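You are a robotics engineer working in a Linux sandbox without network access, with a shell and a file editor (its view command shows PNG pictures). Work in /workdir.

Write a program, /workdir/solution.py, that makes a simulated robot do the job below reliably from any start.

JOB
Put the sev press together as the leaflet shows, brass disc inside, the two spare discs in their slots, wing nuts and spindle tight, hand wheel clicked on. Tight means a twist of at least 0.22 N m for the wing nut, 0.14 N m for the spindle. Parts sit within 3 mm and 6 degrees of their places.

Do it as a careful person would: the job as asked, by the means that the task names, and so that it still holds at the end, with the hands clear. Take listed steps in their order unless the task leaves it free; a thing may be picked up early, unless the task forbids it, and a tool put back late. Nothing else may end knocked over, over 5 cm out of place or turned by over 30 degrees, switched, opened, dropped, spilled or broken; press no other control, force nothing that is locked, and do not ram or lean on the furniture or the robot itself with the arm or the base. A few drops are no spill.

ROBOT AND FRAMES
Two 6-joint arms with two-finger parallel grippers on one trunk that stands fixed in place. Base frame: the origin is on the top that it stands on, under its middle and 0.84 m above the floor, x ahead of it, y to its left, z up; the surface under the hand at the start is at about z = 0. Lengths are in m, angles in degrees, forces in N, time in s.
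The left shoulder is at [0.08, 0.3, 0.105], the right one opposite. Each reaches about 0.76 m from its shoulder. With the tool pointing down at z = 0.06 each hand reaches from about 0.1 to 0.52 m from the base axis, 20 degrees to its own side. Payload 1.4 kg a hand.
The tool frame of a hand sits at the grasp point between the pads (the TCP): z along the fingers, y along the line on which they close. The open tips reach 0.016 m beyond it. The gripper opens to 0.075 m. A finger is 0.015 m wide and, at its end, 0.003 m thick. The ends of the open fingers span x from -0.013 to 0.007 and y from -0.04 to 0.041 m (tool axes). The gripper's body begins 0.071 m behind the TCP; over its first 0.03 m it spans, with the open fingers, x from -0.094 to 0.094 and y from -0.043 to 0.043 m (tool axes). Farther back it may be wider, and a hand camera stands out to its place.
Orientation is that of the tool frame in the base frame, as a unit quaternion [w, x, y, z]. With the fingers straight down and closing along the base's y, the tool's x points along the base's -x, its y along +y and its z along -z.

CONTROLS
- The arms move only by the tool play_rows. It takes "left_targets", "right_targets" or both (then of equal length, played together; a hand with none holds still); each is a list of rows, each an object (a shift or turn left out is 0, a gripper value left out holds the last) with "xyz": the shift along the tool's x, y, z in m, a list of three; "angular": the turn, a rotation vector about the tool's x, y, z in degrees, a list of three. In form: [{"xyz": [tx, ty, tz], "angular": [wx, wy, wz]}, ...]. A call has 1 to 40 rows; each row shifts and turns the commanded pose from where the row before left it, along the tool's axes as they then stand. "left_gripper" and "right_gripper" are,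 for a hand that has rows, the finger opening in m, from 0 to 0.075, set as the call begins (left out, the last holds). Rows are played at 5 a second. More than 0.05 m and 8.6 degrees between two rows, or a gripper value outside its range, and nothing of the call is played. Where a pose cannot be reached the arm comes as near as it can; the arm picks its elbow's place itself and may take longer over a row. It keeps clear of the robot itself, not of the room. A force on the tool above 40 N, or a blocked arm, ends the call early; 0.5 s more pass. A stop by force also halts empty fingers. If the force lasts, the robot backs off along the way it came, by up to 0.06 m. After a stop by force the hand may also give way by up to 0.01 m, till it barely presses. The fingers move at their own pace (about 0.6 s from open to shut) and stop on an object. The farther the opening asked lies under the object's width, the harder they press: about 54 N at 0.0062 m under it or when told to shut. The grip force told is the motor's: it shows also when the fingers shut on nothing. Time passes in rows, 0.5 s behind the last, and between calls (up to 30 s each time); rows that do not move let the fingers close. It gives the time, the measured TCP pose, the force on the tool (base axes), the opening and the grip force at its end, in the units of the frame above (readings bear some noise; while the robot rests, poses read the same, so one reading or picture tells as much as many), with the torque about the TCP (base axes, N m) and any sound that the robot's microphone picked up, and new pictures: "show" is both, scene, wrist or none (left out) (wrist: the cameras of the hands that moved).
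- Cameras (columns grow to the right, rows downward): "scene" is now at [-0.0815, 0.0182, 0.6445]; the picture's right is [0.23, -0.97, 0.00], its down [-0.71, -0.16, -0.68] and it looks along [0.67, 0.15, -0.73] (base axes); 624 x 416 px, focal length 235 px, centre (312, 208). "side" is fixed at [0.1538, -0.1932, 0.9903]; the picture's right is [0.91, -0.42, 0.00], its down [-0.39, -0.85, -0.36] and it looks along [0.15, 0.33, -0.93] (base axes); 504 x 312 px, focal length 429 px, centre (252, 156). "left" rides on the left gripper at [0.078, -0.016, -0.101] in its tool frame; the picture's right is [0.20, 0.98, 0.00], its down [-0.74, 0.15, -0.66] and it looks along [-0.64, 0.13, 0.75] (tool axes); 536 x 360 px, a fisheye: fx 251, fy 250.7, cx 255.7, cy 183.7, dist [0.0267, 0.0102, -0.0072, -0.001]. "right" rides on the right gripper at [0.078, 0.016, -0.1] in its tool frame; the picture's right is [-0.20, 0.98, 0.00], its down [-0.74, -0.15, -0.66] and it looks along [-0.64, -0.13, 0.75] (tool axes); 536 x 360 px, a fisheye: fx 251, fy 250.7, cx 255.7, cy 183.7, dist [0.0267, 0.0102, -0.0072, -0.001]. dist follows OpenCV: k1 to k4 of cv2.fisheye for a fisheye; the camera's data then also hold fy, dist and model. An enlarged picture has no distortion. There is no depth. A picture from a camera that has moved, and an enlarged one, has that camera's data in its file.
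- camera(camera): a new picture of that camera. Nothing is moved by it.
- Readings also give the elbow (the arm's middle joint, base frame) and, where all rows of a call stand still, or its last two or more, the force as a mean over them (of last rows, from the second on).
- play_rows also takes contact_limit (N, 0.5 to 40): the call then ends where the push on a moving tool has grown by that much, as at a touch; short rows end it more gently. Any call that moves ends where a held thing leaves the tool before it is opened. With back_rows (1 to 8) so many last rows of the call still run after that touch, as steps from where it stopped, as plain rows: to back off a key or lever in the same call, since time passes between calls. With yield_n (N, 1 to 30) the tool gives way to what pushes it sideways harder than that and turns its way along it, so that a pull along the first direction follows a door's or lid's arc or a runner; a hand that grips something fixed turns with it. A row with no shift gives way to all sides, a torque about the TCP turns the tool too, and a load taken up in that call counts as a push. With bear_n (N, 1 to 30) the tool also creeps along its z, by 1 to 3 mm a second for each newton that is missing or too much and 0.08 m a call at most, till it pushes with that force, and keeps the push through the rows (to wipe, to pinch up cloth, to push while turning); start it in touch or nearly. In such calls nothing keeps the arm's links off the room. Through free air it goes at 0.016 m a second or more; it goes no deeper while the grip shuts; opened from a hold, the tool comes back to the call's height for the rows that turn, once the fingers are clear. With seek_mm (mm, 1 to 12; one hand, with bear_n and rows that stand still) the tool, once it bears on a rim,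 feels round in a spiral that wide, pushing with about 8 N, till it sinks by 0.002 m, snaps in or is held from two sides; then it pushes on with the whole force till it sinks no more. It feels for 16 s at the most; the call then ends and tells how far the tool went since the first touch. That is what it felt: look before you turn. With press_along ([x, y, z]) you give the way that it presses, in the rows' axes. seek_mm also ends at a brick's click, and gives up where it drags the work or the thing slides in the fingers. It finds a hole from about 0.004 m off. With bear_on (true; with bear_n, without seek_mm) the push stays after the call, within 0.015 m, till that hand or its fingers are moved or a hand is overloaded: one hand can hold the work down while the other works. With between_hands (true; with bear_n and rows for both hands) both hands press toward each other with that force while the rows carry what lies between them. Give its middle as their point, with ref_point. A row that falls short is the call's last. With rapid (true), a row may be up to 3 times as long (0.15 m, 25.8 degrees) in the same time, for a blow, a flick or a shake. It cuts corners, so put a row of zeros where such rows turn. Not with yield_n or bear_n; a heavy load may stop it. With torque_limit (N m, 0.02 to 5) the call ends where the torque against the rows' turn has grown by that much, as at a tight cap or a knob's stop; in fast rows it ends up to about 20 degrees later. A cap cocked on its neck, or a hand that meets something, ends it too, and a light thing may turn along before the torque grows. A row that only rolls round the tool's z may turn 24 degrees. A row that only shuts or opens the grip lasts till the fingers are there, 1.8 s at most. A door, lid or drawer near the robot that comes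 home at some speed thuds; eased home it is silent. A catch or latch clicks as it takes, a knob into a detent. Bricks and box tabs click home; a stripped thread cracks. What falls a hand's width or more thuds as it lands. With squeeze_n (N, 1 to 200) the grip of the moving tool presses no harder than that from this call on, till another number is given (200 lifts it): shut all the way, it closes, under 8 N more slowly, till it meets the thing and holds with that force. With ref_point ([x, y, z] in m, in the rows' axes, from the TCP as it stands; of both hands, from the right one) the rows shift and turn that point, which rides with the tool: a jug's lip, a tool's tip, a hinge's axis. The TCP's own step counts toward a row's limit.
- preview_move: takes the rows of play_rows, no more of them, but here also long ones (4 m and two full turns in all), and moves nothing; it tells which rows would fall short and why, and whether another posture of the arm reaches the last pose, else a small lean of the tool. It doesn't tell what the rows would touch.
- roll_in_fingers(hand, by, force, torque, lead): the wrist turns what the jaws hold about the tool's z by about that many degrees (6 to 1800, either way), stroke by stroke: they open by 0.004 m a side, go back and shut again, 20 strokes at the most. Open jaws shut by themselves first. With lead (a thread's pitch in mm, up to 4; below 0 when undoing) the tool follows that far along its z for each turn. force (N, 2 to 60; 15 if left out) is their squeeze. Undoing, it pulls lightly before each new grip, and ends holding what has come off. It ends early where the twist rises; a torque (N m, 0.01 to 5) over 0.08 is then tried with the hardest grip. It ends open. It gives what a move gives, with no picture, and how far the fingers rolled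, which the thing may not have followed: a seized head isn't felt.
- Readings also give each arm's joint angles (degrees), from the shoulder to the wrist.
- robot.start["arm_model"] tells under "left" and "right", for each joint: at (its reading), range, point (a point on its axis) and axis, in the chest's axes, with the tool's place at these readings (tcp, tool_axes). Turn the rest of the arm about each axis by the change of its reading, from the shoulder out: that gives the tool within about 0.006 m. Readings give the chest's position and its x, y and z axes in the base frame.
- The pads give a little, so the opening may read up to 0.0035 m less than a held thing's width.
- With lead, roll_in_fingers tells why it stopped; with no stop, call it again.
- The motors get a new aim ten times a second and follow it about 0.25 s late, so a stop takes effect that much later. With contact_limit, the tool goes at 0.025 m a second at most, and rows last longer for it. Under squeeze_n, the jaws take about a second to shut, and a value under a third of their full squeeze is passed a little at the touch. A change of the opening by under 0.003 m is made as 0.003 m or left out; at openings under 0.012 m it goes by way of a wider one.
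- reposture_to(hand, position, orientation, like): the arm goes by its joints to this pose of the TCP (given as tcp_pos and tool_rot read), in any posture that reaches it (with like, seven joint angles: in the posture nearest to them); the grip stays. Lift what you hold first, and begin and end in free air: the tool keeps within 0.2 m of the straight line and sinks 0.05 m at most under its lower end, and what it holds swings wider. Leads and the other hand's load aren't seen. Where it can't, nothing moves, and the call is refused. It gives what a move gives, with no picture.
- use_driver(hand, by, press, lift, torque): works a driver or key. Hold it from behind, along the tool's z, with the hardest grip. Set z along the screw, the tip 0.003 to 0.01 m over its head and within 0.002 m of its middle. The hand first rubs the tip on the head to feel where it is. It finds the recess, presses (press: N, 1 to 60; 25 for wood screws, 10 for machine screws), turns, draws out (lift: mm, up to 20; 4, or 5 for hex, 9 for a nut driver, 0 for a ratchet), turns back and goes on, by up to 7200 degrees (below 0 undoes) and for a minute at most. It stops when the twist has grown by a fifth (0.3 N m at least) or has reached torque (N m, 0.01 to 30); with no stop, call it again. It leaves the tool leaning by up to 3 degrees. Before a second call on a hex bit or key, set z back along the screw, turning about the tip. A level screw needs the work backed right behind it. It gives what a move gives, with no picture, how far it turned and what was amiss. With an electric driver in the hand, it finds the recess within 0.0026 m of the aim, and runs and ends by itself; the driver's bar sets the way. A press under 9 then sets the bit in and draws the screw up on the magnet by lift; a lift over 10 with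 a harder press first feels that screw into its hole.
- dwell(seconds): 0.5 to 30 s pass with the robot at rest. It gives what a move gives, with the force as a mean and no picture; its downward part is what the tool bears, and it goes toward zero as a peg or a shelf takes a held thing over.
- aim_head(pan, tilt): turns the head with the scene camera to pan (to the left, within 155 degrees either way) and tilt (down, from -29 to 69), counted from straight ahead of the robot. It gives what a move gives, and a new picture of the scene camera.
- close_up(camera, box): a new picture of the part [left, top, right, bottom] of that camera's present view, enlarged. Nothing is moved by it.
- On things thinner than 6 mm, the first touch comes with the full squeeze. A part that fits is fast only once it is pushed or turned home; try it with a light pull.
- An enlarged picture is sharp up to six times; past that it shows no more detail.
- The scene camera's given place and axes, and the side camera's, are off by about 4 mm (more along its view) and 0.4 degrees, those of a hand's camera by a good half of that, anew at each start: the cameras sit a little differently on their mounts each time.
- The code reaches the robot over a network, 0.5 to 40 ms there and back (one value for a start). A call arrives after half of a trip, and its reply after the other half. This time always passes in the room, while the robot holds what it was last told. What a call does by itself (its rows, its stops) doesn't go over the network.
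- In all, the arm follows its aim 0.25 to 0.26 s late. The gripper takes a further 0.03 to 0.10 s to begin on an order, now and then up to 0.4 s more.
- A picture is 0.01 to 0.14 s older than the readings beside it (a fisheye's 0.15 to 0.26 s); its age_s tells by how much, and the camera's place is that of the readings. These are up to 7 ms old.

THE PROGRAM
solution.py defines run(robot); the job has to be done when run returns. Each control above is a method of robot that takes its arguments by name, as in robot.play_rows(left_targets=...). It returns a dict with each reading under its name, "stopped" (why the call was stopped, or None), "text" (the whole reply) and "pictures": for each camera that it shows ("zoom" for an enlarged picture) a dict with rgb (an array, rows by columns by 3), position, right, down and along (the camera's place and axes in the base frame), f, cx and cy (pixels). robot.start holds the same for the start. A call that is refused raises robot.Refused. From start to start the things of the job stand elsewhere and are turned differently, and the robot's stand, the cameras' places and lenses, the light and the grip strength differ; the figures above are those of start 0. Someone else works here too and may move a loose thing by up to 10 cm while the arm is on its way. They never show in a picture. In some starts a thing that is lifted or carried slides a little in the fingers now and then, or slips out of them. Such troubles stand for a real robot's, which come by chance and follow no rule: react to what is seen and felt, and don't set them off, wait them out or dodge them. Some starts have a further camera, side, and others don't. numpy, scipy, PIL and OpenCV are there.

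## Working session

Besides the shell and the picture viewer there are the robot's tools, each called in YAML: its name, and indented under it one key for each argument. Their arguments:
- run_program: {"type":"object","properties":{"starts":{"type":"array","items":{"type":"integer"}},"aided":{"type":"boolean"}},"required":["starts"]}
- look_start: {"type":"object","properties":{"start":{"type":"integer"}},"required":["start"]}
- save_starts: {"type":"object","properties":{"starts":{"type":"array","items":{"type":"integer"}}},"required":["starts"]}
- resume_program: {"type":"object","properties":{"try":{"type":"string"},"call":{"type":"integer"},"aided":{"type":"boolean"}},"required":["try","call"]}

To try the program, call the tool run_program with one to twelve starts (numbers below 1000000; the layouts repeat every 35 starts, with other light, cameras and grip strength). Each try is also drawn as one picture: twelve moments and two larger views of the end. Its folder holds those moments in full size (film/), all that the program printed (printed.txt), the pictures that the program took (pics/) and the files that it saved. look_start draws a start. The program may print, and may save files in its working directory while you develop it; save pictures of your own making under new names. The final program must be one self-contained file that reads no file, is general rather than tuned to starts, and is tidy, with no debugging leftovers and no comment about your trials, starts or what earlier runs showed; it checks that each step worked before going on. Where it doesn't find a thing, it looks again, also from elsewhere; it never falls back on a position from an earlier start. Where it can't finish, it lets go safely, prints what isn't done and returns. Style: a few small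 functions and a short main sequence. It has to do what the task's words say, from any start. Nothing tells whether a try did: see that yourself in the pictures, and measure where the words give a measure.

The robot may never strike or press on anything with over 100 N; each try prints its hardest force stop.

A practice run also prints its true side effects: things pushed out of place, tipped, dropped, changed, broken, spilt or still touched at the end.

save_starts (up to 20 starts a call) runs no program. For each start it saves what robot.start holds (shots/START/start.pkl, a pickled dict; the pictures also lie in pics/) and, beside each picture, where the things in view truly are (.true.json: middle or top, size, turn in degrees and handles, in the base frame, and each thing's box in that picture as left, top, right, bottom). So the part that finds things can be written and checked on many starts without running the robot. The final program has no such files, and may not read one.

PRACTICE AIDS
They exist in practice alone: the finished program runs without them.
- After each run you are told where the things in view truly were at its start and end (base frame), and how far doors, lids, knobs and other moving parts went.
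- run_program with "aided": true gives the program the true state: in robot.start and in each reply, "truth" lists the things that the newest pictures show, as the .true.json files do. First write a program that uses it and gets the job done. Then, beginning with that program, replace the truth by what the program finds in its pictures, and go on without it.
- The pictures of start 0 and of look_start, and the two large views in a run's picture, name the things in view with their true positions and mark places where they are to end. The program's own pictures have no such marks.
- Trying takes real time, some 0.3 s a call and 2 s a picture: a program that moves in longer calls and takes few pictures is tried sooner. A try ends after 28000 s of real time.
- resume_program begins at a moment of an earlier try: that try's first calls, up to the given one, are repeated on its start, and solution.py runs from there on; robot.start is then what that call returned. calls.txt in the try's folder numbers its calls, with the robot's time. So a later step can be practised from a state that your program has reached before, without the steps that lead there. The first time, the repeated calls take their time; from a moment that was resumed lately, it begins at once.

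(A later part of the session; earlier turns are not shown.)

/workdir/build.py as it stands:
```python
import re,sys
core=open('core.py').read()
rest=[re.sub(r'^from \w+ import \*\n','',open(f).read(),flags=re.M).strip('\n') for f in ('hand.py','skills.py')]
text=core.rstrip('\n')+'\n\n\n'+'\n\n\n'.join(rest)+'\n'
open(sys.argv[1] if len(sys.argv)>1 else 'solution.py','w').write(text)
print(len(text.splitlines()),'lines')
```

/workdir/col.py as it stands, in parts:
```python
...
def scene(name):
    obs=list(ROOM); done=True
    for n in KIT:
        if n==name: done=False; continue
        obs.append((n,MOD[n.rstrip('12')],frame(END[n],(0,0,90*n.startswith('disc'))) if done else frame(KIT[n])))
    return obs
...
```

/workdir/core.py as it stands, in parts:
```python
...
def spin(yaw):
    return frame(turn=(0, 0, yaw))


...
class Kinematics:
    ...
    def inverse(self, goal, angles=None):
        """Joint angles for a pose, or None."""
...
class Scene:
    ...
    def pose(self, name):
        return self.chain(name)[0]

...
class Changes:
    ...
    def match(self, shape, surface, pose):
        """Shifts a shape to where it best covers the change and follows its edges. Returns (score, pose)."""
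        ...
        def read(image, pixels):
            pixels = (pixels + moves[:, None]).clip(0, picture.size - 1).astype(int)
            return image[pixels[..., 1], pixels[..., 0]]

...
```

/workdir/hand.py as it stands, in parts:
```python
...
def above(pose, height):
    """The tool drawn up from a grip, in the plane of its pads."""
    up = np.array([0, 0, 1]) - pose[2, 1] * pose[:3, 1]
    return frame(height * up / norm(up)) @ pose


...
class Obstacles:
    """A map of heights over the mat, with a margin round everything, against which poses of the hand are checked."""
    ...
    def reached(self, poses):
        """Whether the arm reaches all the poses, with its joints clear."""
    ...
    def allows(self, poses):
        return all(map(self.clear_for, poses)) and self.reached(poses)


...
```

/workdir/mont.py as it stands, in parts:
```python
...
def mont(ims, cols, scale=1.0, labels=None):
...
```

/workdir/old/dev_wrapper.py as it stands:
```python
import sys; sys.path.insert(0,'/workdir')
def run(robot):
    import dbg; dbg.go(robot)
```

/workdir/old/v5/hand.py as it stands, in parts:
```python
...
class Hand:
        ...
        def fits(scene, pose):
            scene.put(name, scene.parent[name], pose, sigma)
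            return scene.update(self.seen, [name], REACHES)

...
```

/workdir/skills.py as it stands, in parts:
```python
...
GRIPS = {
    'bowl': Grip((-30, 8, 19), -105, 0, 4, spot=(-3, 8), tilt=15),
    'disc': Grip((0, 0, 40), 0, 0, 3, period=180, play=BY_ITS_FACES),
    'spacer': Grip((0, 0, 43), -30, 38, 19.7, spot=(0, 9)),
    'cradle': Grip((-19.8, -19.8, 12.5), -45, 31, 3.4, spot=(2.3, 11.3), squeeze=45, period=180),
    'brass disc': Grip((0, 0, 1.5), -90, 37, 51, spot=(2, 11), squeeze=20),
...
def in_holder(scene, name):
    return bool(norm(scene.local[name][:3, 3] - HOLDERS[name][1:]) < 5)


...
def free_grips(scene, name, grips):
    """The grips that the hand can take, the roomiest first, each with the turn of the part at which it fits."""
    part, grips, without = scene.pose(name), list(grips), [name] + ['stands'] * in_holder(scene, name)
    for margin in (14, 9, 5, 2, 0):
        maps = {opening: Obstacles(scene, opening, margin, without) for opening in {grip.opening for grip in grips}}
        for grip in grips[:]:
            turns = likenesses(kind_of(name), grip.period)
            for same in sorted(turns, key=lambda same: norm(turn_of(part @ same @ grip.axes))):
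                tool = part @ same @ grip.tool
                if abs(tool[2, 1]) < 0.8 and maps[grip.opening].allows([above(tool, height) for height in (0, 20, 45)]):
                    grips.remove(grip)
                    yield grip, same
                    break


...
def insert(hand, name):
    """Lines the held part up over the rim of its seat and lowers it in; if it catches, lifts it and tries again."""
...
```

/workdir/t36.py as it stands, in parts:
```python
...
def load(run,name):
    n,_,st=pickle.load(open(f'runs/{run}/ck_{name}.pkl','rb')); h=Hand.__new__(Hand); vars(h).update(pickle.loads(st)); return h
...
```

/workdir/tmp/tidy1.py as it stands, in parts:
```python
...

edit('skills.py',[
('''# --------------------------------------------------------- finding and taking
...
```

```bash
cd /workdir && cat > t57.py <<'E'
import glob,pickle,sys
from skills import *
for f in sorted(glob.glob('runs/03[89]_*/ck_ring.pkl')+glob.glob('runs/040_*/ck_ring.pkl')):
    S=pickle.loads(pickle.load(open(f,'rb'))[2])['scene']; g=GRIPS['ring']; part=S.pose('ring'); out=[]
    maps={m:Obstacles(S,g.opening,m,['ring']) for m in (14,9,5,2,0)}
    for turn in (0,90,-90,180):
        tool=part@spin(turn)@g.tool; ps=[above(tool,h) for h in (0,20,45)]
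        ok=[m for m in maps if maps[m].allows(ps)]
        out.append(f"{turn}: {ok[0] if ok else '-'} r{int(maps[0].reached(ps))}")
    a=S.kinematics.inverse(part@spin(90)@g.tool)
    print(f.split('/')[1],' | '.join(out),a.round(0) if a is not None else None)
print(S.kinematics.range.round(0).tolist())
E
python t57.py
python - <<'E'
import glob,re,collections,numpy as np
# forces at the end of each grasp's approach and just after shutting, by part
R=collections.defaultdict(list)
for f in sorted(glob.glob('/workdir/runs/039_*/trace.txt')+glob.glob('/workdir/runs/040_*/trace.txt')):
    name=None; app=[]
    for l in open(f):
        if l.startswith('====='): name=' '.join(l.split()[1:-3]); app=[]
        m=re.match(r'#\d+ t\d+ (\w+) n(\d+) .*?\[(.*?)\] miss (\[.*?\])? w(.*?) F\[(.*?)\]',l)
        if not m: continue
        F=np.array(m[6].split(),float); p=np.array(m[3].split(),float)
        if m[1]=='approach': app.append((p,F))
        elif m[1]=='grasp' and m[2]=='0' and app: R[name].append([len(app),app[-1][1][2],np.linalg.norm(F),np.linalg.norm(p[:3]-app[-1][0][:3])]); app=[]
        else: app=[]
for n,v in R.items(): v=np.array(v); print(f'{n:14} n={len(v)} steps,Fz,|F| shut,drag  mean',v.mean(0).round(1),'max',v.max(0).round(1))
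E
```

```text
038_start28 0: - r1 | 90: 14 r1 | -90: - r1 | 180: - r0 [-18.  11. 113.  52. 107.  77.]
038_start29 0: - r1 | 90: 14 r1 | -90: - r1 | 180: - r0 [-21.  15. 109.  51. 106.  70.]
038_start30 0: - r1 | 90: 14 r1 | -90: - r1 | 180: - r0 [-21.  10. 115.  51. 106.  75.]
038_start31 0: - r1 | 90: 14 r1 | -90: 9 r1 | 180: - r0 [-15.  16. 108.  51. 106.  72.]
038_start32 0: - r1 | 90: 14 r1 | -90: 14 r1 | 180: - r0 [-16.  13. 112.  50. 106.  70.]
038_start33 0: - r1 | 90: 14 r1 | -90: - r1 | 180: - r0 [  2.  10. 115.  57. 107.  98.]
038_start34 0: - r1 | 90: 14 r1 | -90: 0 r1 | 180: - r0 [-17.  16. 107.  51. 106.  71.]
038_start35 0: - r1 | 90: 14 r1 | -90: - r1 | 180: - r0 [ -1.  16. 107.  56. 107.  89.]
038_start36 0: - r1 | 90: 14 r1 | -90: - r1 | 180: - r0 [-15.  20. 102.  53. 106.  73.]
038_start37 0: - r1 | 90: 14 r1 | -90: - r1 | 180: - r0 [-18.  14. 111.  52. 107.  78.]
039_start38 0: - r1 | 90: 14 r1 | -90: - r1 | 180: - r0 [  3.  13. 111.  57. 107.  95.]
039_start39 0: - r1 | 90: 14 r1 | -90: - r1 | 180: - r0 [ -1.  14. 110.  57. 107.  95.]
039_start40 0: - r1 | 90: 14 r1 | -90: - r1 | 180: - r0 [ -0.   9. 116.  57. 107.  98.]
039_start41 0: - r1 | 90: 14 r1 | -90: 9 r1 | 180: - r0 [-16.  17. 107.  52. 107.  74.]
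039_start42 0: - r1 | 90: 14 r1 | -90: - r1 | 180: - r0 [ -9.  12. 112.  55. 107.  87.]
039_start43 0: - r1 | 90: 14 r1 | -90: - r1 | 180: - r0 [ -1.  15. 109.  55. 107.  85.]
039_start44 0: - r1 | 90: 14 r1 | -90: 5 r1 | 180: - r0 [  2.   8. 117.  57. 107.  96.]
039_start45 0: - r1 | 90: 14 r1 | -90: - r1 | 180: - r0 [-19.  14. 111.  49. 105.  64.]
039_start46 0: - r1 | 90: 14 r1 | -90: - r1 | 180: - r0 [-11.   9. 116.  53. 107.  82.]
039_start47 0: - r1 | 90: 14 r1 | -90: - r1 | 180: - r0 [-19.  18. 105.  51. 106.  69.]
040_start48 0: - r1 | 90: 14 r1 | -90: - r1 | 180: - r0 [-18.  13. 112.  50. 106.  71.]
040_start49 0: - r1 | 90: 14 r1 | -90: - r1 | 180: - r0 [-16.  18. 105.  53. 106.  75.]
040_start50 0: - r1 | 90: 14 r1 | -90: - r1 | 180: - r0 [-21.  12. 112.  50. 106.  68.]
040_start51 0: - r1 | 90: 14 r1 | -90: - r1 | 180: - r0 [-22.  11. 113.  50. 106.  69.]
040_start52 0: - r1 | 90: 14 r1 | -90: - r1 | 180: - r0 [-10.  14. 110.  54. 107.  83.]
040_start53 0: - r1 | 90: 14 r1 | -90: - r1 | 180: - r0 [-12.   9. 116.  52. 107.  79.]
040_start54 0: - r1 | 90: 14 r1 | -90: 5 r1 | 180: - r0 [  2.  10. 115.  56. 107.  93.]
040_start55 0: - r1 | 90: 14 r1 | -90: - r1 | 180: - r0 [-16.  16. 107.  52. 107.  74.]
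040_start56 0: - r1 | 90: 14 r1 | -90: 14 r1 | 180: - r0 [ -6.  17. 107.  54. 107.  81.]
040_start57 0: - r1 | 90: 14 r1 | -90: 9 r1 | 180: - r0 [-16.  13. 111.  52. 107.  76.]
[[-148.0, 173.0], [-88.0, 118.0], [2.0, 175.0], [-88.0, 88.0], [2.0, 178.0], [-118.0, 118.0]]
bowl           n=20 steps,Fz,|F| shut,drag  mean [5.1 0.2 1.4 1.3] max [7.  1.3 2.4 2. ]
star disc      n=20 steps,Fz,|F| shut,drag  mean [4.  0.2 1.2 1.3] max [6.  1.5 1.9 3.4]
ribbon disc    n=20 steps,Fz,|F| shut,drag  mean [4.8 0.1 1.1 1.3] max [7.  0.9 2.2 2.9]
first spacer   n=20 steps,Fz,|F| shut,drag  mean [3.8 0.1 0.9 0.9] max [7.  0.9 2.2 2.1]
second spacer  n=21 steps,Fz,|F| shut,drag  mean [4.7 0.2 1.  0.6] max [7.  1.2 2.  1.5]
cradle         n=20 steps,Fz,|F| shut,drag  mean [ 4.6 -0.1  1.1  0.8] max [7.  0.8 2.1 1.5]
brass disc     n=20 steps,Fz,|F| shut,drag  mean [5.1 0.1 1.1 1.3] max [7.  1.5 1.9 2.6]
ring           n=20 steps,Fz,|F| shut,drag  mean [7.  9.3 9.2 5.2] max [ 7.  12.3 12.3  6.2]
barrel         n=20 steps,Fz,|F| shut,drag  mean [4.2 0.5 0.9 0.6] max [7.  1.7 2.3 2.1]
piston         n=20 steps,Fz,|F| shut,drag  mean [3.7 0.4 1.  0.8] max [5.  1.7 2.3 1.4]
bridge         n=20 steps,Fz,|F| shut,drag  mean [4.6 0.1 1.2 1.2] max [7.  1.7 1.9 2. ]
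first nut      n=20 steps,Fz,|F| shut,drag  mean [4.  0.4 1.  1.2] max [7.  1.6 2.2 2.6]
second nut     n=20 steps,Fz,|F| shut,drag  mean [4.8 0.1 1.  0.9] max [7.  1.3 2.  2.7]
spindle        n=20 steps,Fz,|F| shut,drag  mean [4.6 0.2 1.  0.6] max [7.  1.2 1.7 1.4]
wheel          n=20 steps,Fz,|F| shut,drag  mean [4.2 0.2 0.9 0.8] max [6.  1.4 2.  1.9]
```

```bash
cd /workdir && python - <<'E'
s=open('skills.py').read()
a='''    """The grips that the hand can take, the roomiest first, each with the turn of the part at which it fits."""
    part, grips, without = scene.pose(name), list(grips), [name] + ['stands'] * in_holder(scene, name)
'''
b='''    """The grips that the hand can take, the roomiest first, each with the turn of the part at which it fits.

    A holder leaves room for the fingers round its part, but the ring has to be taken between its rails.
    """
    part, grips = scene.pose(name), list(grips)
    without = [name] + ['stands'] * (in_holder(scene, name) and name != 'ring')
'''
assert a in s
open('skills.py','w').write(s.replace(a,b))
E
cat > tmp/find.py <<'E'
import sys,glob,json,numpy as np,cv2
sys.path.insert(0,'/workdir'); from mont import mont
ims=[];lab=[]
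for run in sys.argv[1:]:
    fs=sorted(glob.glob(f'runs/{run}/pics/*_left.json'),key=lambda f:int(f.split('/')[-1].split('_')[0]))
    zs=sorted(int(f.split('/')[-1].split('_')[0]) for f in glob.glob(f'runs/{run}/pics/*_zoom.json'))
    trip=[z for z in zs if z+1 in zs and z+2 in zs]
    t=trip[0]; near=[f for f in fs if int(f.split('/')[-1].split('_')[0])<t][-5:]
    for f in near[:3]+near[4:]: ims.append(cv2.imread(f[:-4]+'png')); lab.append(run[-2:]+' '+f.split('/')[-1][:-5])
cv2.imwrite('tmp/a.png',mont(ims,4,0.7,lab))
E
python tmp/find.py 041_start62 041_start68
```

```text
(no output)
```

View /workdir/tmp/a.png

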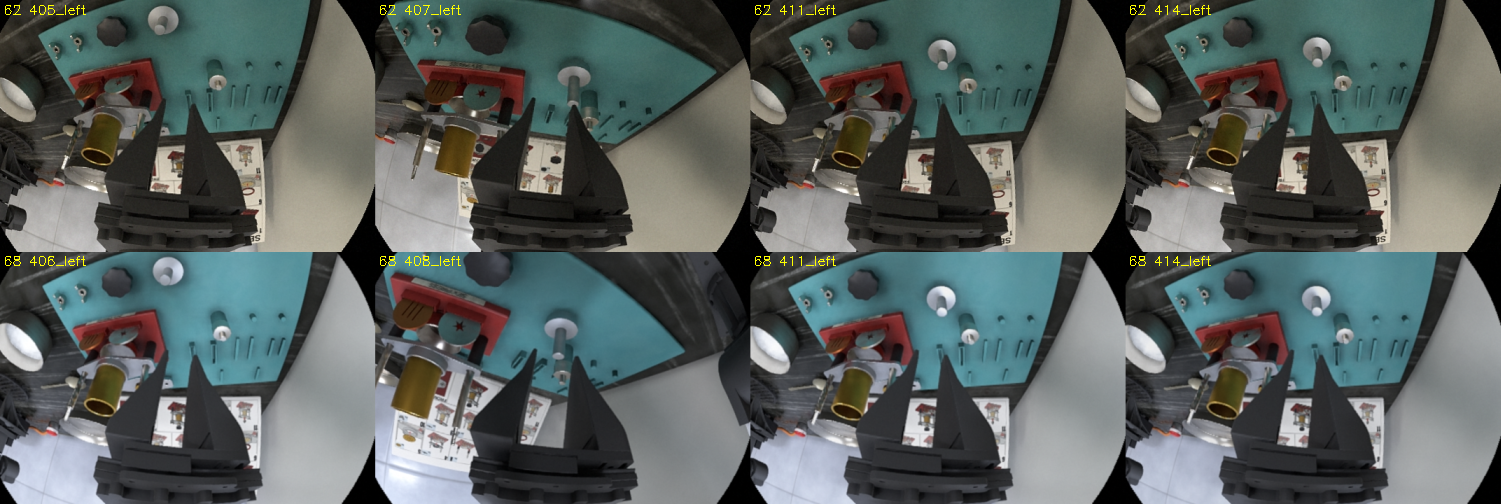

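```bash
cd /workdir && cp old/dev_wrapper.py solution.py
```

```text
(no output)
```

run_program:
  starts: [70,71,72,73,74,75,76,77,78,79,80,81]

```text
start 70: the program ran to its end; ended at 1184 s after 950 calls; force stops 0; side effects: none; picture: runs/042_start70/film.png
truly, at the start (base frame, m): press base middle [0.369, 0.083, 0.092], turned -90.0 degrees; catch bowl middle [0.256, 0.377, 0.021], turned -90.0 degrees; black spacer middle [0.341, 0.382, 0.033], turned -90.0 degrees; black spacer middle [0.341, 0.327, 0.033], turned -90.0 degrees; disc cradle middle [0.491, 0.318, 0.026], turned -90.0 degrees; brass sev disc middle [0.413, 0.388, 0.018], turned -90.0 degrees; steel star disc middle [0.418, 0.218, 0.033], turned -180.0 degrees; copper ribbon disc middle [0.418, 0.258, 0.033], turned -180.0 degrees; red sealing ring middle [0.413, 0.318, 0.018], turned -90.0 degrees; brass barrel middle [0.256, 0.277, 0.043], turned -90.0 degrees; piston middle [0.249, 0.2, 0.035], turned -90.0 degrees; top bridge middle [0.492, 0.088, 0.025], turned -90.0 degrees; wing nut middle [0.25, 0.057, 0.018], turned 0.0 degrees; wing nut middle [0.25, 0.007, 0.018], turned 0.0 degrees; spindle middle [0.341, 0.267, 0.039], turned -90.0 degrees; black hand wheel middle [0.25, 0.124, 0.02], turned -90.0 degrees
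truly, at the end (base frame, m): press base middle [0.368, 0.081, 0.092], turned -90.0 degrees; catch bowl middle [0.378, 0.081, 0.035], turned 129.0 degrees; black spacer middle [0.376, 0.144, 0.047], turned 178.0 degrees; black spacer middle [0.376, 0.019, 0.047], turned -120.0 degrees; disc cradle middle [0.377, 0.081, 0.081], turned -90.0 degrees; brass sev disc middle [0.377, 0.082, 0.079], turned 99.0 degrees; steel star disc middle [0.327, 0.115, 0.047], turned -90.0 degrees; copper ribbon disc middle [0.327, 0.049, 0.048], turned 90.0 degrees; red sealing ring middle [0.377, 0.082, 0.083], turned 178.0 degrees; brass barrel middle [0.376, 0.081, 0.119], turned -130.0 degrees; piston middle [0.377, 0.081, 0.108], turned -148.0 degrees; top bridge middle [0.376, 0.08, 0.164], turned -90.0 degrees; wing nut middle [0.376, 0.143, 0.173], turned -29.0 degrees; wing nut middle [0.376, 0.019, 0.173], turned -43.0 degrees; spindle middle [0.376, 0.08, 0.173], turned -91.0 degrees; black hand wheel middle [0.376, 0.08, 0.203], turned -135.0 degrees
The press is put together.

start 71: the program ran to its end; ended at 1167 s after 940 calls; force stops 0; side effects: none; picture: runs/042_start71/film.png
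truly, at the start (base frame, m): press base middle [0.367, 0.169, 0.092], turned -91.0 degrees; catch bowl middle [0.26, 0.466, 0.021], turned -91.0 degrees; black spacer middle [0.345, 0.469, 0.033], turned -91.0 degrees; black spacer middle [0.344, 0.414, 0.033], turned -91.0 degrees; disc cradle middle [0.494, 0.402, 0.026], turned -91.0 degrees; brass sev disc middle [0.417, 0.473, 0.018], turned -91.0 degrees; steel star disc middle [0.419, 0.303, 0.033], turned 179.0 degrees; copper ribbon disc middle [0.42, 0.343, 0.033], turned 179.0 degrees; red sealing ring middle [0.416, 0.403, 0.018], turned -91.0 degrees; brass barrel middle [0.258, 0.366, 0.043], turned -91.0 degrees; piston middle [0.25, 0.289, 0.035], turned -91.0 degrees; top bridge middle [0.49, 0.172, 0.025], turned -91.0 degrees; wing nut middle [0.248, 0.146, 0.018], turned -1.0 degrees; wing nut middle [0.247, 0.096, 0.018], turned -1.0 degrees; spindle middle [0.343, 0.354, 0.039], turned -91.0 degrees; black hand wheel middle [0.249, 0.213, 0.02], turned -91.0 degrees
truly, at the end (base frame, m): press base middle [0.366, 0.165, 0.092], turned -93.0 degrees; catch bowl middle [0.373, 0.166, 0.035], turned 127.0 degrees; black spacer middle [0.378, 0.227, 0.047], turned 167.0 degrees; black spacer middle [0.371, 0.103, 0.047], turned -122.0 degrees; disc cradle middle [0.374, 0.165, 0.081], turned -93.0 degrees; brass sev disc middle [0.373, 0.165, 0.079], turned 97.0 degrees; steel star disc middle [0.326, 0.199, 0.048], turned 87.0 degrees; copper ribbon disc middle [0.325, 0.134, 0.047], turned 126.0 degrees; red sealing ring middle [0.373, 0.165, 0.083], turned -180.0 degrees; brass barrel middle [0.373, 0.165, 0.119], turned -132.0 degrees; top bridge middle [0.374, 0.164, 0.164], turned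 -93.0 degrees; wing nut middle [0.377, 0.227, 0.173], turned -23.0 degrees; wing nut middle [0.37, 0.103, 0.173], turned -45.0 degrees; spindle middle [0.374, 0.164, 0.173], turned -93.0 degrees; black hand wheel middle [0.374, 0.164, 0.203], turned -138.0 degrees; steel cashew bowl middle [0.27, -0.355, 0.02], turned -90.0 degrees
STOP 730 stopped in row 9 (left hand): the held thing left the tool; the commanded pose is now the 
The press is put together.

start 72: the program ran to its end; ended at 1192 s after 971 calls; force stops 0; side effects: none; picture: runs/042_start72/film.png
truly, at the start (base frame, m): press base middle [0.354, 0.172, 0.092], turned -84.0 degrees; catch bowl middle [0.211, 0.453, 0.021], turned -84.0 degrees; black spacer middle [0.294, 0.468, 0.033], turned -84.0 degrees; black spacer middle [0.3, 0.413, 0.033], turned -84.0 degrees; disc cradle middle [0.451, 0.419, 0.026], turned -84.0 degrees; brass sev disc middle [0.366, 0.48, 0.018], turned -84.0 degrees; steel star disc middle [0.389, 0.312, 0.033], turned -174.0 degrees; copper ribbon disc middle [0.385, 0.352, 0.033], turned -174.0 degrees; red sealing ring middle [0.373, 0.411, 0.018], turned -84.0 degrees; brass barrel middle [0.221, 0.354, 0.043], turned -84.0 degrees; piston middle [0.223, 0.277, 0.035], turned -84.0 degrees; top bridge middle [0.476, 0.191, 0.025], turned -84.0 degrees; wing nut middle [0.238, 0.135, 0.018], turned 6.0 degrees; wing nut middle [0.244, 0.085, 0.018], turned 6.0 degrees; spindle middle [0.307, 0.353, 0.039], turned -84.0 degrees; black hand wheel middle [0.231, 0.201, 0.02], turned -84.0 degrees
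truly, at the end (base frame, m): press base middle [0.354, 0.171, 0.092], turned -84.0 degrees; catch bowl middle [0.363, 0.172, 0.035], turned 136.0 degrees; black spacer middle [0.356, 0.234, 0.047], turned -124.0 degrees; black spacer middle [0.368, 0.11, 0.047], turned -103.0 degrees; disc cradle middle [0.362, 0.172, 0.081], turned -84.0 degrees; brass sev disc middle [0.363, 0.172, 0.079], turned 103.0 degrees; steel star disc middle [0.31, 0.197, 0.047], turned 96.0 degrees; copper ribbon disc middle [0.316, 0.133, 0.047], turned 96.0 degrees; red sealing ring middle [0.363, 0.172, 0.083], turned -175.0 degrees; brass barrel middle [0.362, 0.172, 0.119], turned -118.0 degrees; piston middle [0.362, 0.173, 0.108], turned -134.0 degrees; top bridge middle [0.361, 0.173, 0.164], turned -84.0 degrees; wing nut middle [0.355, 0.234, 0.173], turned -21.0 degrees; wing nut middle [0.368, 0.111, 0.173], turned -38.0 degrees; spindle middle [0.361, 0.173, 0.173], turned -84.0 degrees; black hand wheel middle [0.361, 0.173, 0.203], turned -129.0 degrees
The press is put together.

start 73: the program ran to its end; ended at 537 s after 552 calls; force stops 0; side effects: none; picture: runs/042_start73/film.png
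truly, at the start (base frame, m): press base middle [0.35, 0.063, 0.092], turned -89.0 degrees; catch bowl middle [0.231, 0.355, 0.021], turned -89.0 degrees; black spacer middle [0.316, 0.362, 0.033], turned -89.0 degrees; black spacer middle [0.317, 0.307, 0.033], turned -89.0 degrees; disc cradle middle [0.467, 0.301, 0.026], turned -89.0 degrees; brass sev disc middle [0.388, 0.369, 0.018], turned -89.0 degrees; steel star disc middle [0.397, 0.199, 0.033], turned -179.0 degrees; copper ribbon disc middle [0.396, 0.239, 0.033], turned -179.0 degrees; red sealing ring middle [0.389, 0.299, 0.018], turned -89.0 degrees; brass barrel middle [0.233, 0.255, 0.043], turned -89.0 degrees; piston middle [0.228, 0.178, 0.035], turned -89.0 degrees; top bridge middle [0.473, 0.071, 0.025], turned -89.0 degrees; wing nut middle [0.232, 0.035, 0.018], turned 1.0 degrees; wing nut middle [0.233, -0.015, 0.018], turned 1.0 degrees; spindle middle [0.319, 0.247, 0.039], turned -89.0 degrees; black hand wheel middle [0.23, 0.102, 0.02], turned -89.0 degrees
truly, at the end (base frame, m): press base middle [0.35, 0.063, 0.092], turned -89.0 degrees; catch bowl middle [0.36, 0.062, 0.035], turned 133.0 degrees; black spacer middle [0.357, 0.125, 0.047], turned -119.0 degrees; black spacer middle [0.36, 0.0, 0.047], turned -119.0 degrees; disc cradle middle [0.358, 0.064, 0.081], turned -89.0 degrees; brass sev disc middle [0.358, 0.063, 0.079], turned 101.0 degrees; steel star disc middle [0.308, 0.092, 0.047], turned 91.0 degrees; copper ribbon disc middle [0.309, 0.03, 0.047], turned 91.0 degrees; red sealing ring middle [0.358, 0.064, 0.083], turned 178.0 degrees; brass barrel middle [0.358, 0.064, 0.119], turned -138.0 degrees; piston middle [0.358, 0.064, 0.108], turned -159.0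 degrees; top bridge middle [0.218, 0.019, 0.022], turned -15.0 degrees; wing nut middle [0.229, 0.036, 0.018], turned 2.0 degrees; wing nut middle [0.24, -0.017, 0.021], turned 40.0 degrees; spindle middle [0.319, 0.247, 0.039], turned -89.0 degrees; black hand wheel middle [0.23, 0.102, 0.02], turned -93.0 degrees
bridge: it has slipped from the fingers
bridge: no room to take the bridge
bridge: no room to take the bridge
bridge: no room to take the bridge
bridge: no room to take the bridge
Stopped: no room to take the bridge.
Not done: bridge, first nut, second nut, spindle, wheel

start 74: the program ran to its end; ended at 1227 s after 1041 calls; force stops 0; side effects: none; picture: runs/042_start74/film.png
truly, at the start (base frame, m): press base middle [0.368, 0.077, 0.092], turned -84.0 degrees; catch bowl middle [0.228, 0.36, 0.021], turned -84.0 degrees; black spacer middle [0.312, 0.373, 0.033], turned -84.0 degrees; black spacer middle [0.317, 0.318, 0.033], turned -84.0 degrees; disc cradle middle [0.467, 0.323, 0.026], turned -84.0 degrees; brass sev disc middle [0.383, 0.385, 0.018], turned -84.0 degrees; steel star disc middle [0.405, 0.216, 0.033], turned -174.0 degrees; copper ribbon disc middle [0.401, 0.256, 0.033], turned -174.0 degrees; red sealing ring middle [0.39, 0.315, 0.018], turned -84.0 degrees; brass barrel middle [0.238, 0.26, 0.043], turned -84.0 degrees; piston middle [0.238, 0.183, 0.035], turned -84.0 degrees; top bridge middle [0.49, 0.094, 0.025], turned -84.0 degrees; wing nut middle [0.252, 0.041, 0.018], turned 6.0 degrees; wing nut middle [0.257, -0.009, 0.018], turned 6.0 degrees; spindle middle [0.323, 0.259, 0.039], turned -84.0 degrees; black hand wheel middle [0.246, 0.107, 0.02], turned -84.0 degrees
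truly, at the end (base frame, m): press base middle [0.368, 0.076, 0.092], turned -85.0 degrees; catch bowl middle [0.378, 0.077, 0.035], turned 135.0 degrees; black spacer middle [0.37, 0.138, 0.047], turned -111.0 degrees; black spacer middle [0.382, 0.015, 0.047], turned -102.0 degrees; disc cradle middle [0.376, 0.077, 0.081], turned -84.0 degrees; brass sev disc middle [0.376, 0.077, 0.079], turned 106.0 degrees; steel star disc middle [0.324, 0.103, 0.048], turned 95.0 degrees; copper ribbon disc middle [0.33, 0.039, 0.048], turned 95.0 degrees; red sealing ring middle [0.376, 0.078, 0.083], turned -176.0 degrees; brass barrel middle [0.375, 0.078, 0.119], turned -115.0 degrees; piston middle [0.376, 0.078, 0.108], turned -124.0 degrees; top bridge middle [0.376, 0.076, 0.164], turned -84.0 degrees; wing nut middle [0.37, 0.139, 0.173], turned -15.0 degrees; wing nut middle [0.382, 0.015, 0.173], turned -37.0 degrees; spindle middle [0.376, 0.076, 0.173], turned -85.0 degrees; black hand wheel middle [0.376, 0.076, 0.203], turned -129.0 degrees
second nut: it has slipped from the fingers
second nut: it has slipped from the fingers
The press is put together.

start 75: the program ran to its end; ended at 1178 s after 958 calls; force stops 0; side effects: none; picture: runs/042_start75/film.png
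truly, at the start (base frame, m): press base middle [0.351, 0.071, 0.092], turned -83.0 degrees; catch bowl middle [0.203, 0.349, 0.021], turned -83.0 degrees; black spacer middle [0.287, 0.365, 0.033], turned -83.0 degrees; black spacer middle [0.294, 0.31, 0.033], turned -83.0 degrees; disc cradle middle [0.444, 0.319, 0.026], turned -83.0 degrees; brass sev disc middle [0.358, 0.379, 0.018], turned -83.0 degrees; steel star disc middle [0.384, 0.211, 0.033], turned -173.0 degrees; copper ribbon disc middle [0.379, 0.251, 0.033], turned -173.0 degrees; red sealing ring middle [0.366, 0.31, 0.018], turned -83.0 degrees; brass barrel middle [0.216, 0.25, 0.043], turned -83.0 degrees; piston middle [0.218, 0.173, 0.035], turned -83.0 degrees; top bridge middle [0.473, 0.091, 0.025], turned -83.0 degrees; wing nut middle [0.237, 0.031, 0.018], turned 7.0 degrees; wing nut middle [0.243, -0.019, 0.018], turned 7.0 degrees; spindle middle [0.301, 0.251, 0.039], turned -83.0 degrees; black hand wheel middle [0.228, 0.097, 0.02], turned -83.0 degrees
truly, at the end (base frame, m): press base middle [0.351, 0.07, 0.092], turned -83.0 degrees; catch bowl middle [0.36, 0.073, 0.035], turned 138.0 degrees; black spacer middle [0.352, 0.133, 0.047], turned -116.0 degrees; black spacer middle [0.367, 0.009, 0.047], turned -115.0 degrees; disc cradle middle [0.36, 0.071, 0.081], turned -83.0 degrees; brass sev disc middle [0.36, 0.072, 0.079], turned 107.0 degrees; steel star disc middle [0.307, 0.095, 0.047], turned 97.0 degrees; copper ribbon disc middle [0.315, 0.031, 0.048], turned 97.0 degrees; red sealing ring middle [0.36, 0.072, 0.083], turned -173.0 degrees; brass barrel middle [0.361, 0.071, 0.119], turned -113.0 degrees; piston middle [0.36, 0.073, 0.108], turned -134.0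 degrees; top bridge middle [0.358, 0.071, 0.164], turned -83.0 degrees; wing nut middle [0.352, 0.132, 0.173], turned -18.0 degrees; wing nut middle [0.366, 0.009, 0.173], turned -39.0 degrees; spindle middle [0.358, 0.071, 0.173], turned -84.0 degrees; black hand wheel middle [0.358, 0.071, 0.203], turned -127.0 degrees
The press is put together.

start 76: the program ran to its end; ended at 1201 s after 986 calls; force stops 0; side effects: none; picture: runs/042_start76/film.png
truly, at the start (base frame, m): press base middle [0.362, 0.165, 0.092], turned -90.0 degrees; catch bowl middle [0.249, 0.46, 0.021], turned -90.0 degrees; black spacer middle [0.333, 0.465, 0.033], turned -90.0 degrees; black spacer middle [0.334, 0.41, 0.033], turned -90.0 degrees; disc cradle middle [0.484, 0.401, 0.026], turned -90.0 degrees; brass sev disc middle [0.405, 0.471, 0.018], turned -90.0 degrees; steel star disc middle [0.411, 0.301, 0.033], turned -180.0 degrees; copper ribbon disc middle [0.411, 0.341, 0.033], turned -180.0 degrees; red sealing ring middle [0.406, 0.401, 0.018], turned -90.0 degrees; brass barrel middle [0.249, 0.36, 0.043], turned -90.0 degrees; piston middle [0.243, 0.283, 0.035], turned -90.0 degrees; top bridge middle [0.485, 0.171, 0.025], turned -90.0 degrees; wing nut middle [0.243, 0.14, 0.018], turned 0.0 degrees; wing nut middle [0.244, 0.09, 0.018], turned 0.0 degrees; spindle middle [0.334, 0.35, 0.039], turned -90.0 degrees; black hand wheel middle [0.243, 0.207, 0.02], turned -90.0 degrees
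truly, at the end (base frame, m): press base middle [0.362, 0.164, 0.092], turned -90.0 degrees; catch bowl middle [0.371, 0.165, 0.035], turned 130.0 degrees; black spacer middle [0.37, 0.227, 0.047], turned -138.0 degrees; black spacer middle [0.371, 0.102, 0.047], turned -121.0 degrees; disc cradle middle [0.371, 0.164, 0.081], turned -90.0 degrees; brass sev disc middle [0.371, 0.165, 0.079], turned 100.0 degrees; steel star disc middle [0.321, 0.196, 0.048], turned 90.0 degrees; copper ribbon disc middle [0.321, 0.132, 0.048], turned 90.0 degrees; brass barrel middle [0.371, 0.164, 0.119], turned -130.0 degrees; piston middle [0.37, 0.164, 0.108], turned -148.0 degrees; top bridge middle [0.37, 0.165, 0.164], turned -90.0 degrees; wing nut middle [0.37, 0.226, 0.173], turned -29.0 degrees; wing nut middle [0.37, 0.102, 0.173], turned -46.0 degrees; spindle middle [0.37, 0.165, 0.173], turned -90.0 degrees; black hand wheel middle [0.37, 0.165, 0.203], turned -135.0 degrees; steel cashew bowl middle [0.27, -0.355, 0.02], turned -90.0 degrees
The press is put together.

start 77: the program ran to its end; ended at 1169 s after 964 calls; force stops 0; side effects: none; picture: runs/042_start77/film.png
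truly, at the start (base frame, m): press base middle [0.36, 0.12, 0.092], turned -85.0 degrees; catch bowl middle [0.222, 0.403, 0.021], turned -85.0 degrees; black spacer middle [0.306, 0.416, 0.033], turned -85.0 degrees; black spacer middle [0.311, 0.361, 0.033], turned -85.0 degrees; disc cradle middle [0.461, 0.365, 0.026], turned -85.0 degrees; brass sev disc middle [0.377, 0.428, 0.018], turned -85.0 degrees; steel star disc middle [0.398, 0.259, 0.033], turned -175.0 degrees; copper ribbon disc middle [0.394, 0.299, 0.033], turned -175.0 degrees; red sealing ring middle [0.384, 0.358, 0.018], turned -85.0 degrees; brass barrel middle [0.231, 0.304, 0.043], turned -85.0 degrees; piston middle [0.231, 0.227, 0.035], turned -85.0 degrees; top bridge middle [0.482, 0.136, 0.025], turned -85.0 degrees; wing nut middle [0.244, 0.084, 0.018], turned 5.0 degrees; wing nut middle [0.249, 0.034, 0.018], turned 5.0 degrees; spindle middle [0.317, 0.302, 0.039], turned -85.0 degrees; black hand wheel middle [0.238, 0.151, 0.02], turned -85.0 degrees
truly, at the end (base frame, m): press base middle [0.36, 0.119, 0.092], turned -85.0 degrees; catch bowl middle [0.37, 0.119, 0.035], turned 134.0 degrees; black spacer middle [0.363, 0.182, 0.047], turned -124.0 degrees; black spacer middle [0.373, 0.058, 0.047], turned -104.0 degrees; disc cradle middle [0.369, 0.119, 0.081], turned -85.0 degrees; brass sev disc middle [0.369, 0.12, 0.079], turned 103.0 degrees; steel star disc middle [0.317, 0.147, 0.048], turned 94.0 degrees; copper ribbon disc middle [0.322, 0.082, 0.047], turned 95.0 degrees; red sealing ring middle [0.368, 0.12, 0.083], turned -173.0 degrees; brass barrel middle [0.369, 0.12, 0.119], turned -135.0 degrees; piston middle [0.368, 0.12, 0.108], turned -117.0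 degrees; top bridge middle [0.369, 0.119, 0.164], turned -85.0 degrees; wing nut middle [0.363, 0.181, 0.173], turned -18.0 degrees; wing nut middle [0.373, 0.058, 0.173], turned -39.0 degrees; spindle middle [0.369, 0.119, 0.173], turned -85.0 degrees; black hand wheel middle [0.369, 0.119, 0.203], turned -130.0 degrees
The press is put together.

start 78: the program ran to its end; ended at 1183 s after 1010 calls; force stops 0; side effects: none; picture: runs/042_start78/film.png
truly, at the start (base frame, m): press base middle [0.346, 0.085, 0.092], turned -93.0 degrees; catch bowl middle [0.25, 0.386, 0.021], turned -93.0 degrees; black spacer middle [0.335, 0.386, 0.033], turned -93.0 degrees; black spacer middle [0.332, 0.331, 0.033], turned -93.0 degrees; disc cradle middle [0.482, 0.313, 0.026], turned -93.0 degrees; brass sev disc middle [0.408, 0.387, 0.018], turned -93.0 degrees; steel star disc middle [0.403, 0.217, 0.033], turned 177.0 degrees; copper ribbon disc middle [0.405, 0.257, 0.033], turned 177.0 degrees; red sealing ring middle [0.404, 0.317, 0.018], turned -93.0 degrees; brass barrel middle [0.245, 0.286, 0.043], turned -93.0 degrees; piston middle [0.234, 0.21, 0.035], turned -93.0 degrees; top bridge middle [0.469, 0.084, 0.025], turned -93.0 degrees; wing nut middle [0.226, 0.067, 0.018], turned -3.0 degrees; wing nut middle [0.223, 0.017, 0.018], turned -3.0 degrees; spindle middle [0.329, 0.271, 0.039], turned -93.0 degrees; black hand wheel middle [0.23, 0.134, 0.02], turned -93.0 degrees
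truly, at the end (base frame, m): press base middle [0.346, 0.084, 0.092], turned -94.0 degrees; catch bowl middle [0.354, 0.083, 0.035], turned 126.0 degrees; black spacer middle [0.358, 0.145, 0.047], turned 167.0 degrees; black spacer middle [0.35, 0.022, 0.047], turned -124.0 degrees; disc cradle middle [0.354, 0.083, 0.081], turned -93.0 degrees; brass sev disc middle [0.354, 0.083, 0.079], turned 96.0 degrees; steel star disc middle [0.307, 0.118, 0.048], turned 86.0 degrees; copper ribbon disc middle [0.303, 0.054, 0.048], turned 86.0 degrees; red sealing ring middle [0.354, 0.084, 0.083], turned 175.0 degrees; brass barrel middle [0.354, 0.084, 0.119], turned -143.0 degrees; piston middle [0.354, 0.084, 0.108], turned -173.0 degrees; top bridge middle [0.353, 0.083, 0.164], turned -94.0 degrees; wing nut middle [0.358, 0.146, 0.173], turned -30.0 degrees; wing nut middle [0.35, 0.022, 0.173], turned -48.0 degrees; spindle middle [0.353, 0.083, 0.173], turned -92.0 degrees; black hand wheel middle [0.169, 0.158, 0.014], turned -149.0 degrees
cradle: the fingers have missed the cradle
wheel: it has slipped from the fingers
wheel: the wheel is not in sight
wheel: the wheel is not in sight
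wheel: the wheel is not in sight
wheel: the wheel is not in sight
Stopped: the wheel is not in sight.
Not done: wheel

start 79: the program ran to its end; ended at 1167 s after 956 calls; force stops 0; side effects: none; picture: runs/042_start79/film.png
truly, at the start (base frame, m): press base middle [0.345, 0.062, 0.092], turned -87.0 degrees; catch bowl middle [0.216, 0.35, 0.021], turned -87.0 degrees; black spacer middle [0.3, 0.36, 0.033], turned -87.0 degrees; black spacer middle [0.303, 0.305, 0.033], turned -87.0 degrees; disc cradle middle [0.454, 0.304, 0.026], turned -87.0 degrees; brass sev disc middle [0.372, 0.369, 0.018], turned -87.0 degrees; steel star disc middle [0.387, 0.2, 0.033], turned -177.0 degrees; copper ribbon disc middle [0.384, 0.24, 0.033], turned -177.0 degrees; red sealing ring middle [0.376, 0.3, 0.018], turned -87.0 degrees; brass barrel middle [0.221, 0.25, 0.043], turned -87.0 degrees; piston middle [0.219, 0.173, 0.035], turned -87.0 degrees; top bridge middle [0.467, 0.074, 0.025], turned -87.0 degrees; wing nut middle [0.227, 0.03, 0.018], turned 3.0 degrees; wing nut middle [0.23, -0.02, 0.018], turned 3.0 degrees; spindle middle [0.307, 0.245, 0.039], turned -87.0 degrees; black hand wheel middle [0.223, 0.097, 0.02], turned -87.0 degrees
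truly, at the end (base frame, m): press base middle [0.344, 0.062, 0.092], turned -87.0 degrees; catch bowl middle [0.354, 0.061, 0.035], turned 133.0 degrees; black spacer middle [0.349, 0.123, 0.047], turned -117.0 degrees; black spacer middle [0.356, 0.0, 0.047], turned -117.0 degrees; disc cradle middle [0.352, 0.061, 0.081], turned -87.0 degrees; brass sev disc middle [0.352, 0.062, 0.079], turned 103.0 degrees; steel star disc middle [0.302, 0.09, 0.048], turned 93.0 degrees; copper ribbon disc middle [0.305, 0.026, 0.048], turned 93.0 degrees; red sealing ring middle [0.352, 0.062, 0.083], turned -176.0 degrees; brass barrel middle [0.352, 0.062, 0.119], turned -126.0 degrees; piston middle [0.352, 0.062, 0.108], turned -148.0 degrees; top bridge middle [0.353, 0.061, 0.164], turned -87.0 degrees; wing nut middle [0.349, 0.124, 0.173], turned -18.0 degrees; wing nut middle [0.356, 0.0, 0.173], turned -34.0 degrees; spindle middle [0.353, 0.061, 0.173], turned -87.0 degrees; black hand wheel middle [0.353, 0.061, 0.203], turned -132.0 degrees
The press is put together.

start 80: the program ran to its end; ended at 1193 s after 959 calls; force stops 0; side effects: none; picture: runs/042_start80/film.png
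truly, at the start (base frame, m): press base middle [0.337, 0.177, 0.092], turned -96.0 degrees; catch bowl middle [0.258, 0.483, 0.021], turned -96.0 degrees; black spacer middle [0.343, 0.478, 0.033], turned -96.0 degrees; black spacer middle [0.337, 0.424, 0.033], turned -96.0 degrees; disc cradle middle [0.485, 0.397, 0.026], turned -96.0 degrees; brass sev disc middle [0.415, 0.476, 0.018], turned -96.0 degrees; steel star disc middle [0.401, 0.306, 0.033], turned 174.0 degrees; copper ribbon disc middle [0.406, 0.346, 0.033], turned 174.0 degrees; red sealing ring middle [0.407, 0.406, 0.018], turned -96.0 degrees; brass barrel middle [0.247, 0.383, 0.043], turned -96.0 degrees; piston middle [0.232, 0.308, 0.035], turned -96.0 degrees; top bridge middle [0.46, 0.169, 0.025], turned -96.0 degrees; wing nut middle [0.216, 0.165, 0.018], turned -6.0 degrees; wing nut middle [0.211, 0.116, 0.018], turned -6.0 degrees; spindle middle [0.33, 0.364, 0.039], turned -96.0 degrees; black hand wheel middle [0.223, 0.232, 0.02], turned -96.0 degrees
truly, at the end (base frame, m): press base middle [0.337, 0.176, 0.092], turned -97.0 degrees; catch bowl middle [0.346, 0.176, 0.035], turned 123.0 degrees; black spacer middle [0.353, 0.236, 0.047], turned 163.0 degrees; black spacer middle [0.338, 0.113, 0.047], turned -138.0 degrees; disc cradle middle [0.345, 0.175, 0.081], turned -97.0 degrees; brass sev disc middle [0.345, 0.176, 0.079], turned 92.0 degrees; steel star disc middle [0.3, 0.212, 0.048], turned 83.0 degrees; copper ribbon disc middle [0.292, 0.15, 0.048], turned 84.0 degrees; red sealing ring middle [0.346, 0.176, 0.083], turned 170.0 degrees; brass barrel middle [0.345, 0.175, 0.119], turned -146.0 degrees; piston middle [0.345, 0.175, 0.108], turned -178.0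 degrees; top bridge middle [0.344, 0.175, 0.164], turned -97.0 degrees; wing nut middle [0.352, 0.236, 0.173], turned -33.0 degrees; wing nut middle [0.337, 0.113, 0.173], turned -51.0 degrees; spindle middle [0.344, 0.175, 0.173], turned -129.0 degrees; black hand wheel middle [0.344, 0.175, 0.203], turned -96.0 degrees
The press is put together.

start 81: the program ran to its end; ended at 719 s after 634 calls; force stops 0; side effects: none; picture: runs/042_start81/film.png
truly, at the start (base frame, m): press base middle [0.354, 0.124, 0.092], turned -88.0 degrees; catch bowl middle [0.23, 0.414, 0.021], turned -88.0 degrees; black spacer middle [0.314, 0.423, 0.033], turned -88.0 degrees; black spacer middle [0.317, 0.368, 0.033], turned -88.0 degrees; disc cradle middle [0.467, 0.364, 0.026], turned -88.0 degrees; brass sev disc middle [0.386, 0.431, 0.018], turned -88.0 degrees; steel star disc middle [0.398, 0.261, 0.033], turned -178.0 degrees; copper ribbon disc middle [0.396, 0.301, 0.033], turned -178.0 degrees; red sealing ring middle [0.389, 0.361, 0.018], turned -88.0 degrees; brass barrel middle [0.234, 0.314, 0.043], turned -88.0 degrees; piston middle [0.23, 0.237, 0.035], turned -88.0 degrees; top bridge middle [0.476, 0.134, 0.025], turned -88.0 degrees; wing nut middle [0.236, 0.094, 0.018], turned 2.0 degrees; wing nut middle [0.238, 0.044, 0.018], turned 2.0 degrees; spindle middle [0.319, 0.308, 0.039], turned -88.0 degrees; black hand wheel middle [0.233, 0.161, 0.02], turned -88.0 degrees
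truly, at the end (base frame, m): press base middle [0.354, 0.124, 0.092], turned -88.0 degrees; catch bowl middle [0.362, 0.125, 0.035], turned 131.0 degrees; black spacer middle [0.359, 0.186, 0.047], turned 170.0 degrees; black spacer middle [0.365, 0.062, 0.047], turned -118.0 degrees; disc cradle middle [0.362, 0.123, 0.081], turned -88.0 degrees; brass sev disc middle [0.362, 0.123, 0.079], turned 103.0 degrees; steel star disc middle [0.312, 0.153, 0.048], turned 92.0 degrees; copper ribbon disc middle [0.314, 0.09, 0.048], turned 92.0 degrees; red sealing ring middle [0.362, 0.124, 0.083], turned -179.0 degrees; brass barrel middle [0.362, 0.124, 0.119], turned -100.0 degrees; piston middle [0.361, 0.124, 0.108], turned -127.0 degrees; top bridge middle [0.362, 0.124, 0.164], turned -88.0 degrees; wing nut middle [0.359, 0.186, 0.173], turned -21.0 degrees; wing nut middle [0.25, 0.068, 0.015], turned -12.0 degrees; spindle middle [0.319, 0.308, 0.039], turned -88.0 degrees; black hand wheel middle [0.233, 0.161, 0.02], turned -88.0 degrees
second nut: it has slipped from the fingers
second nut: no room to take the second nut
second nut: no room to take the second nut
second nut: no room to take the second nut
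second nut: no room to take the second nut
Stopped: no room to take the second nut.
Not done: second nut, spindle, wheel
```

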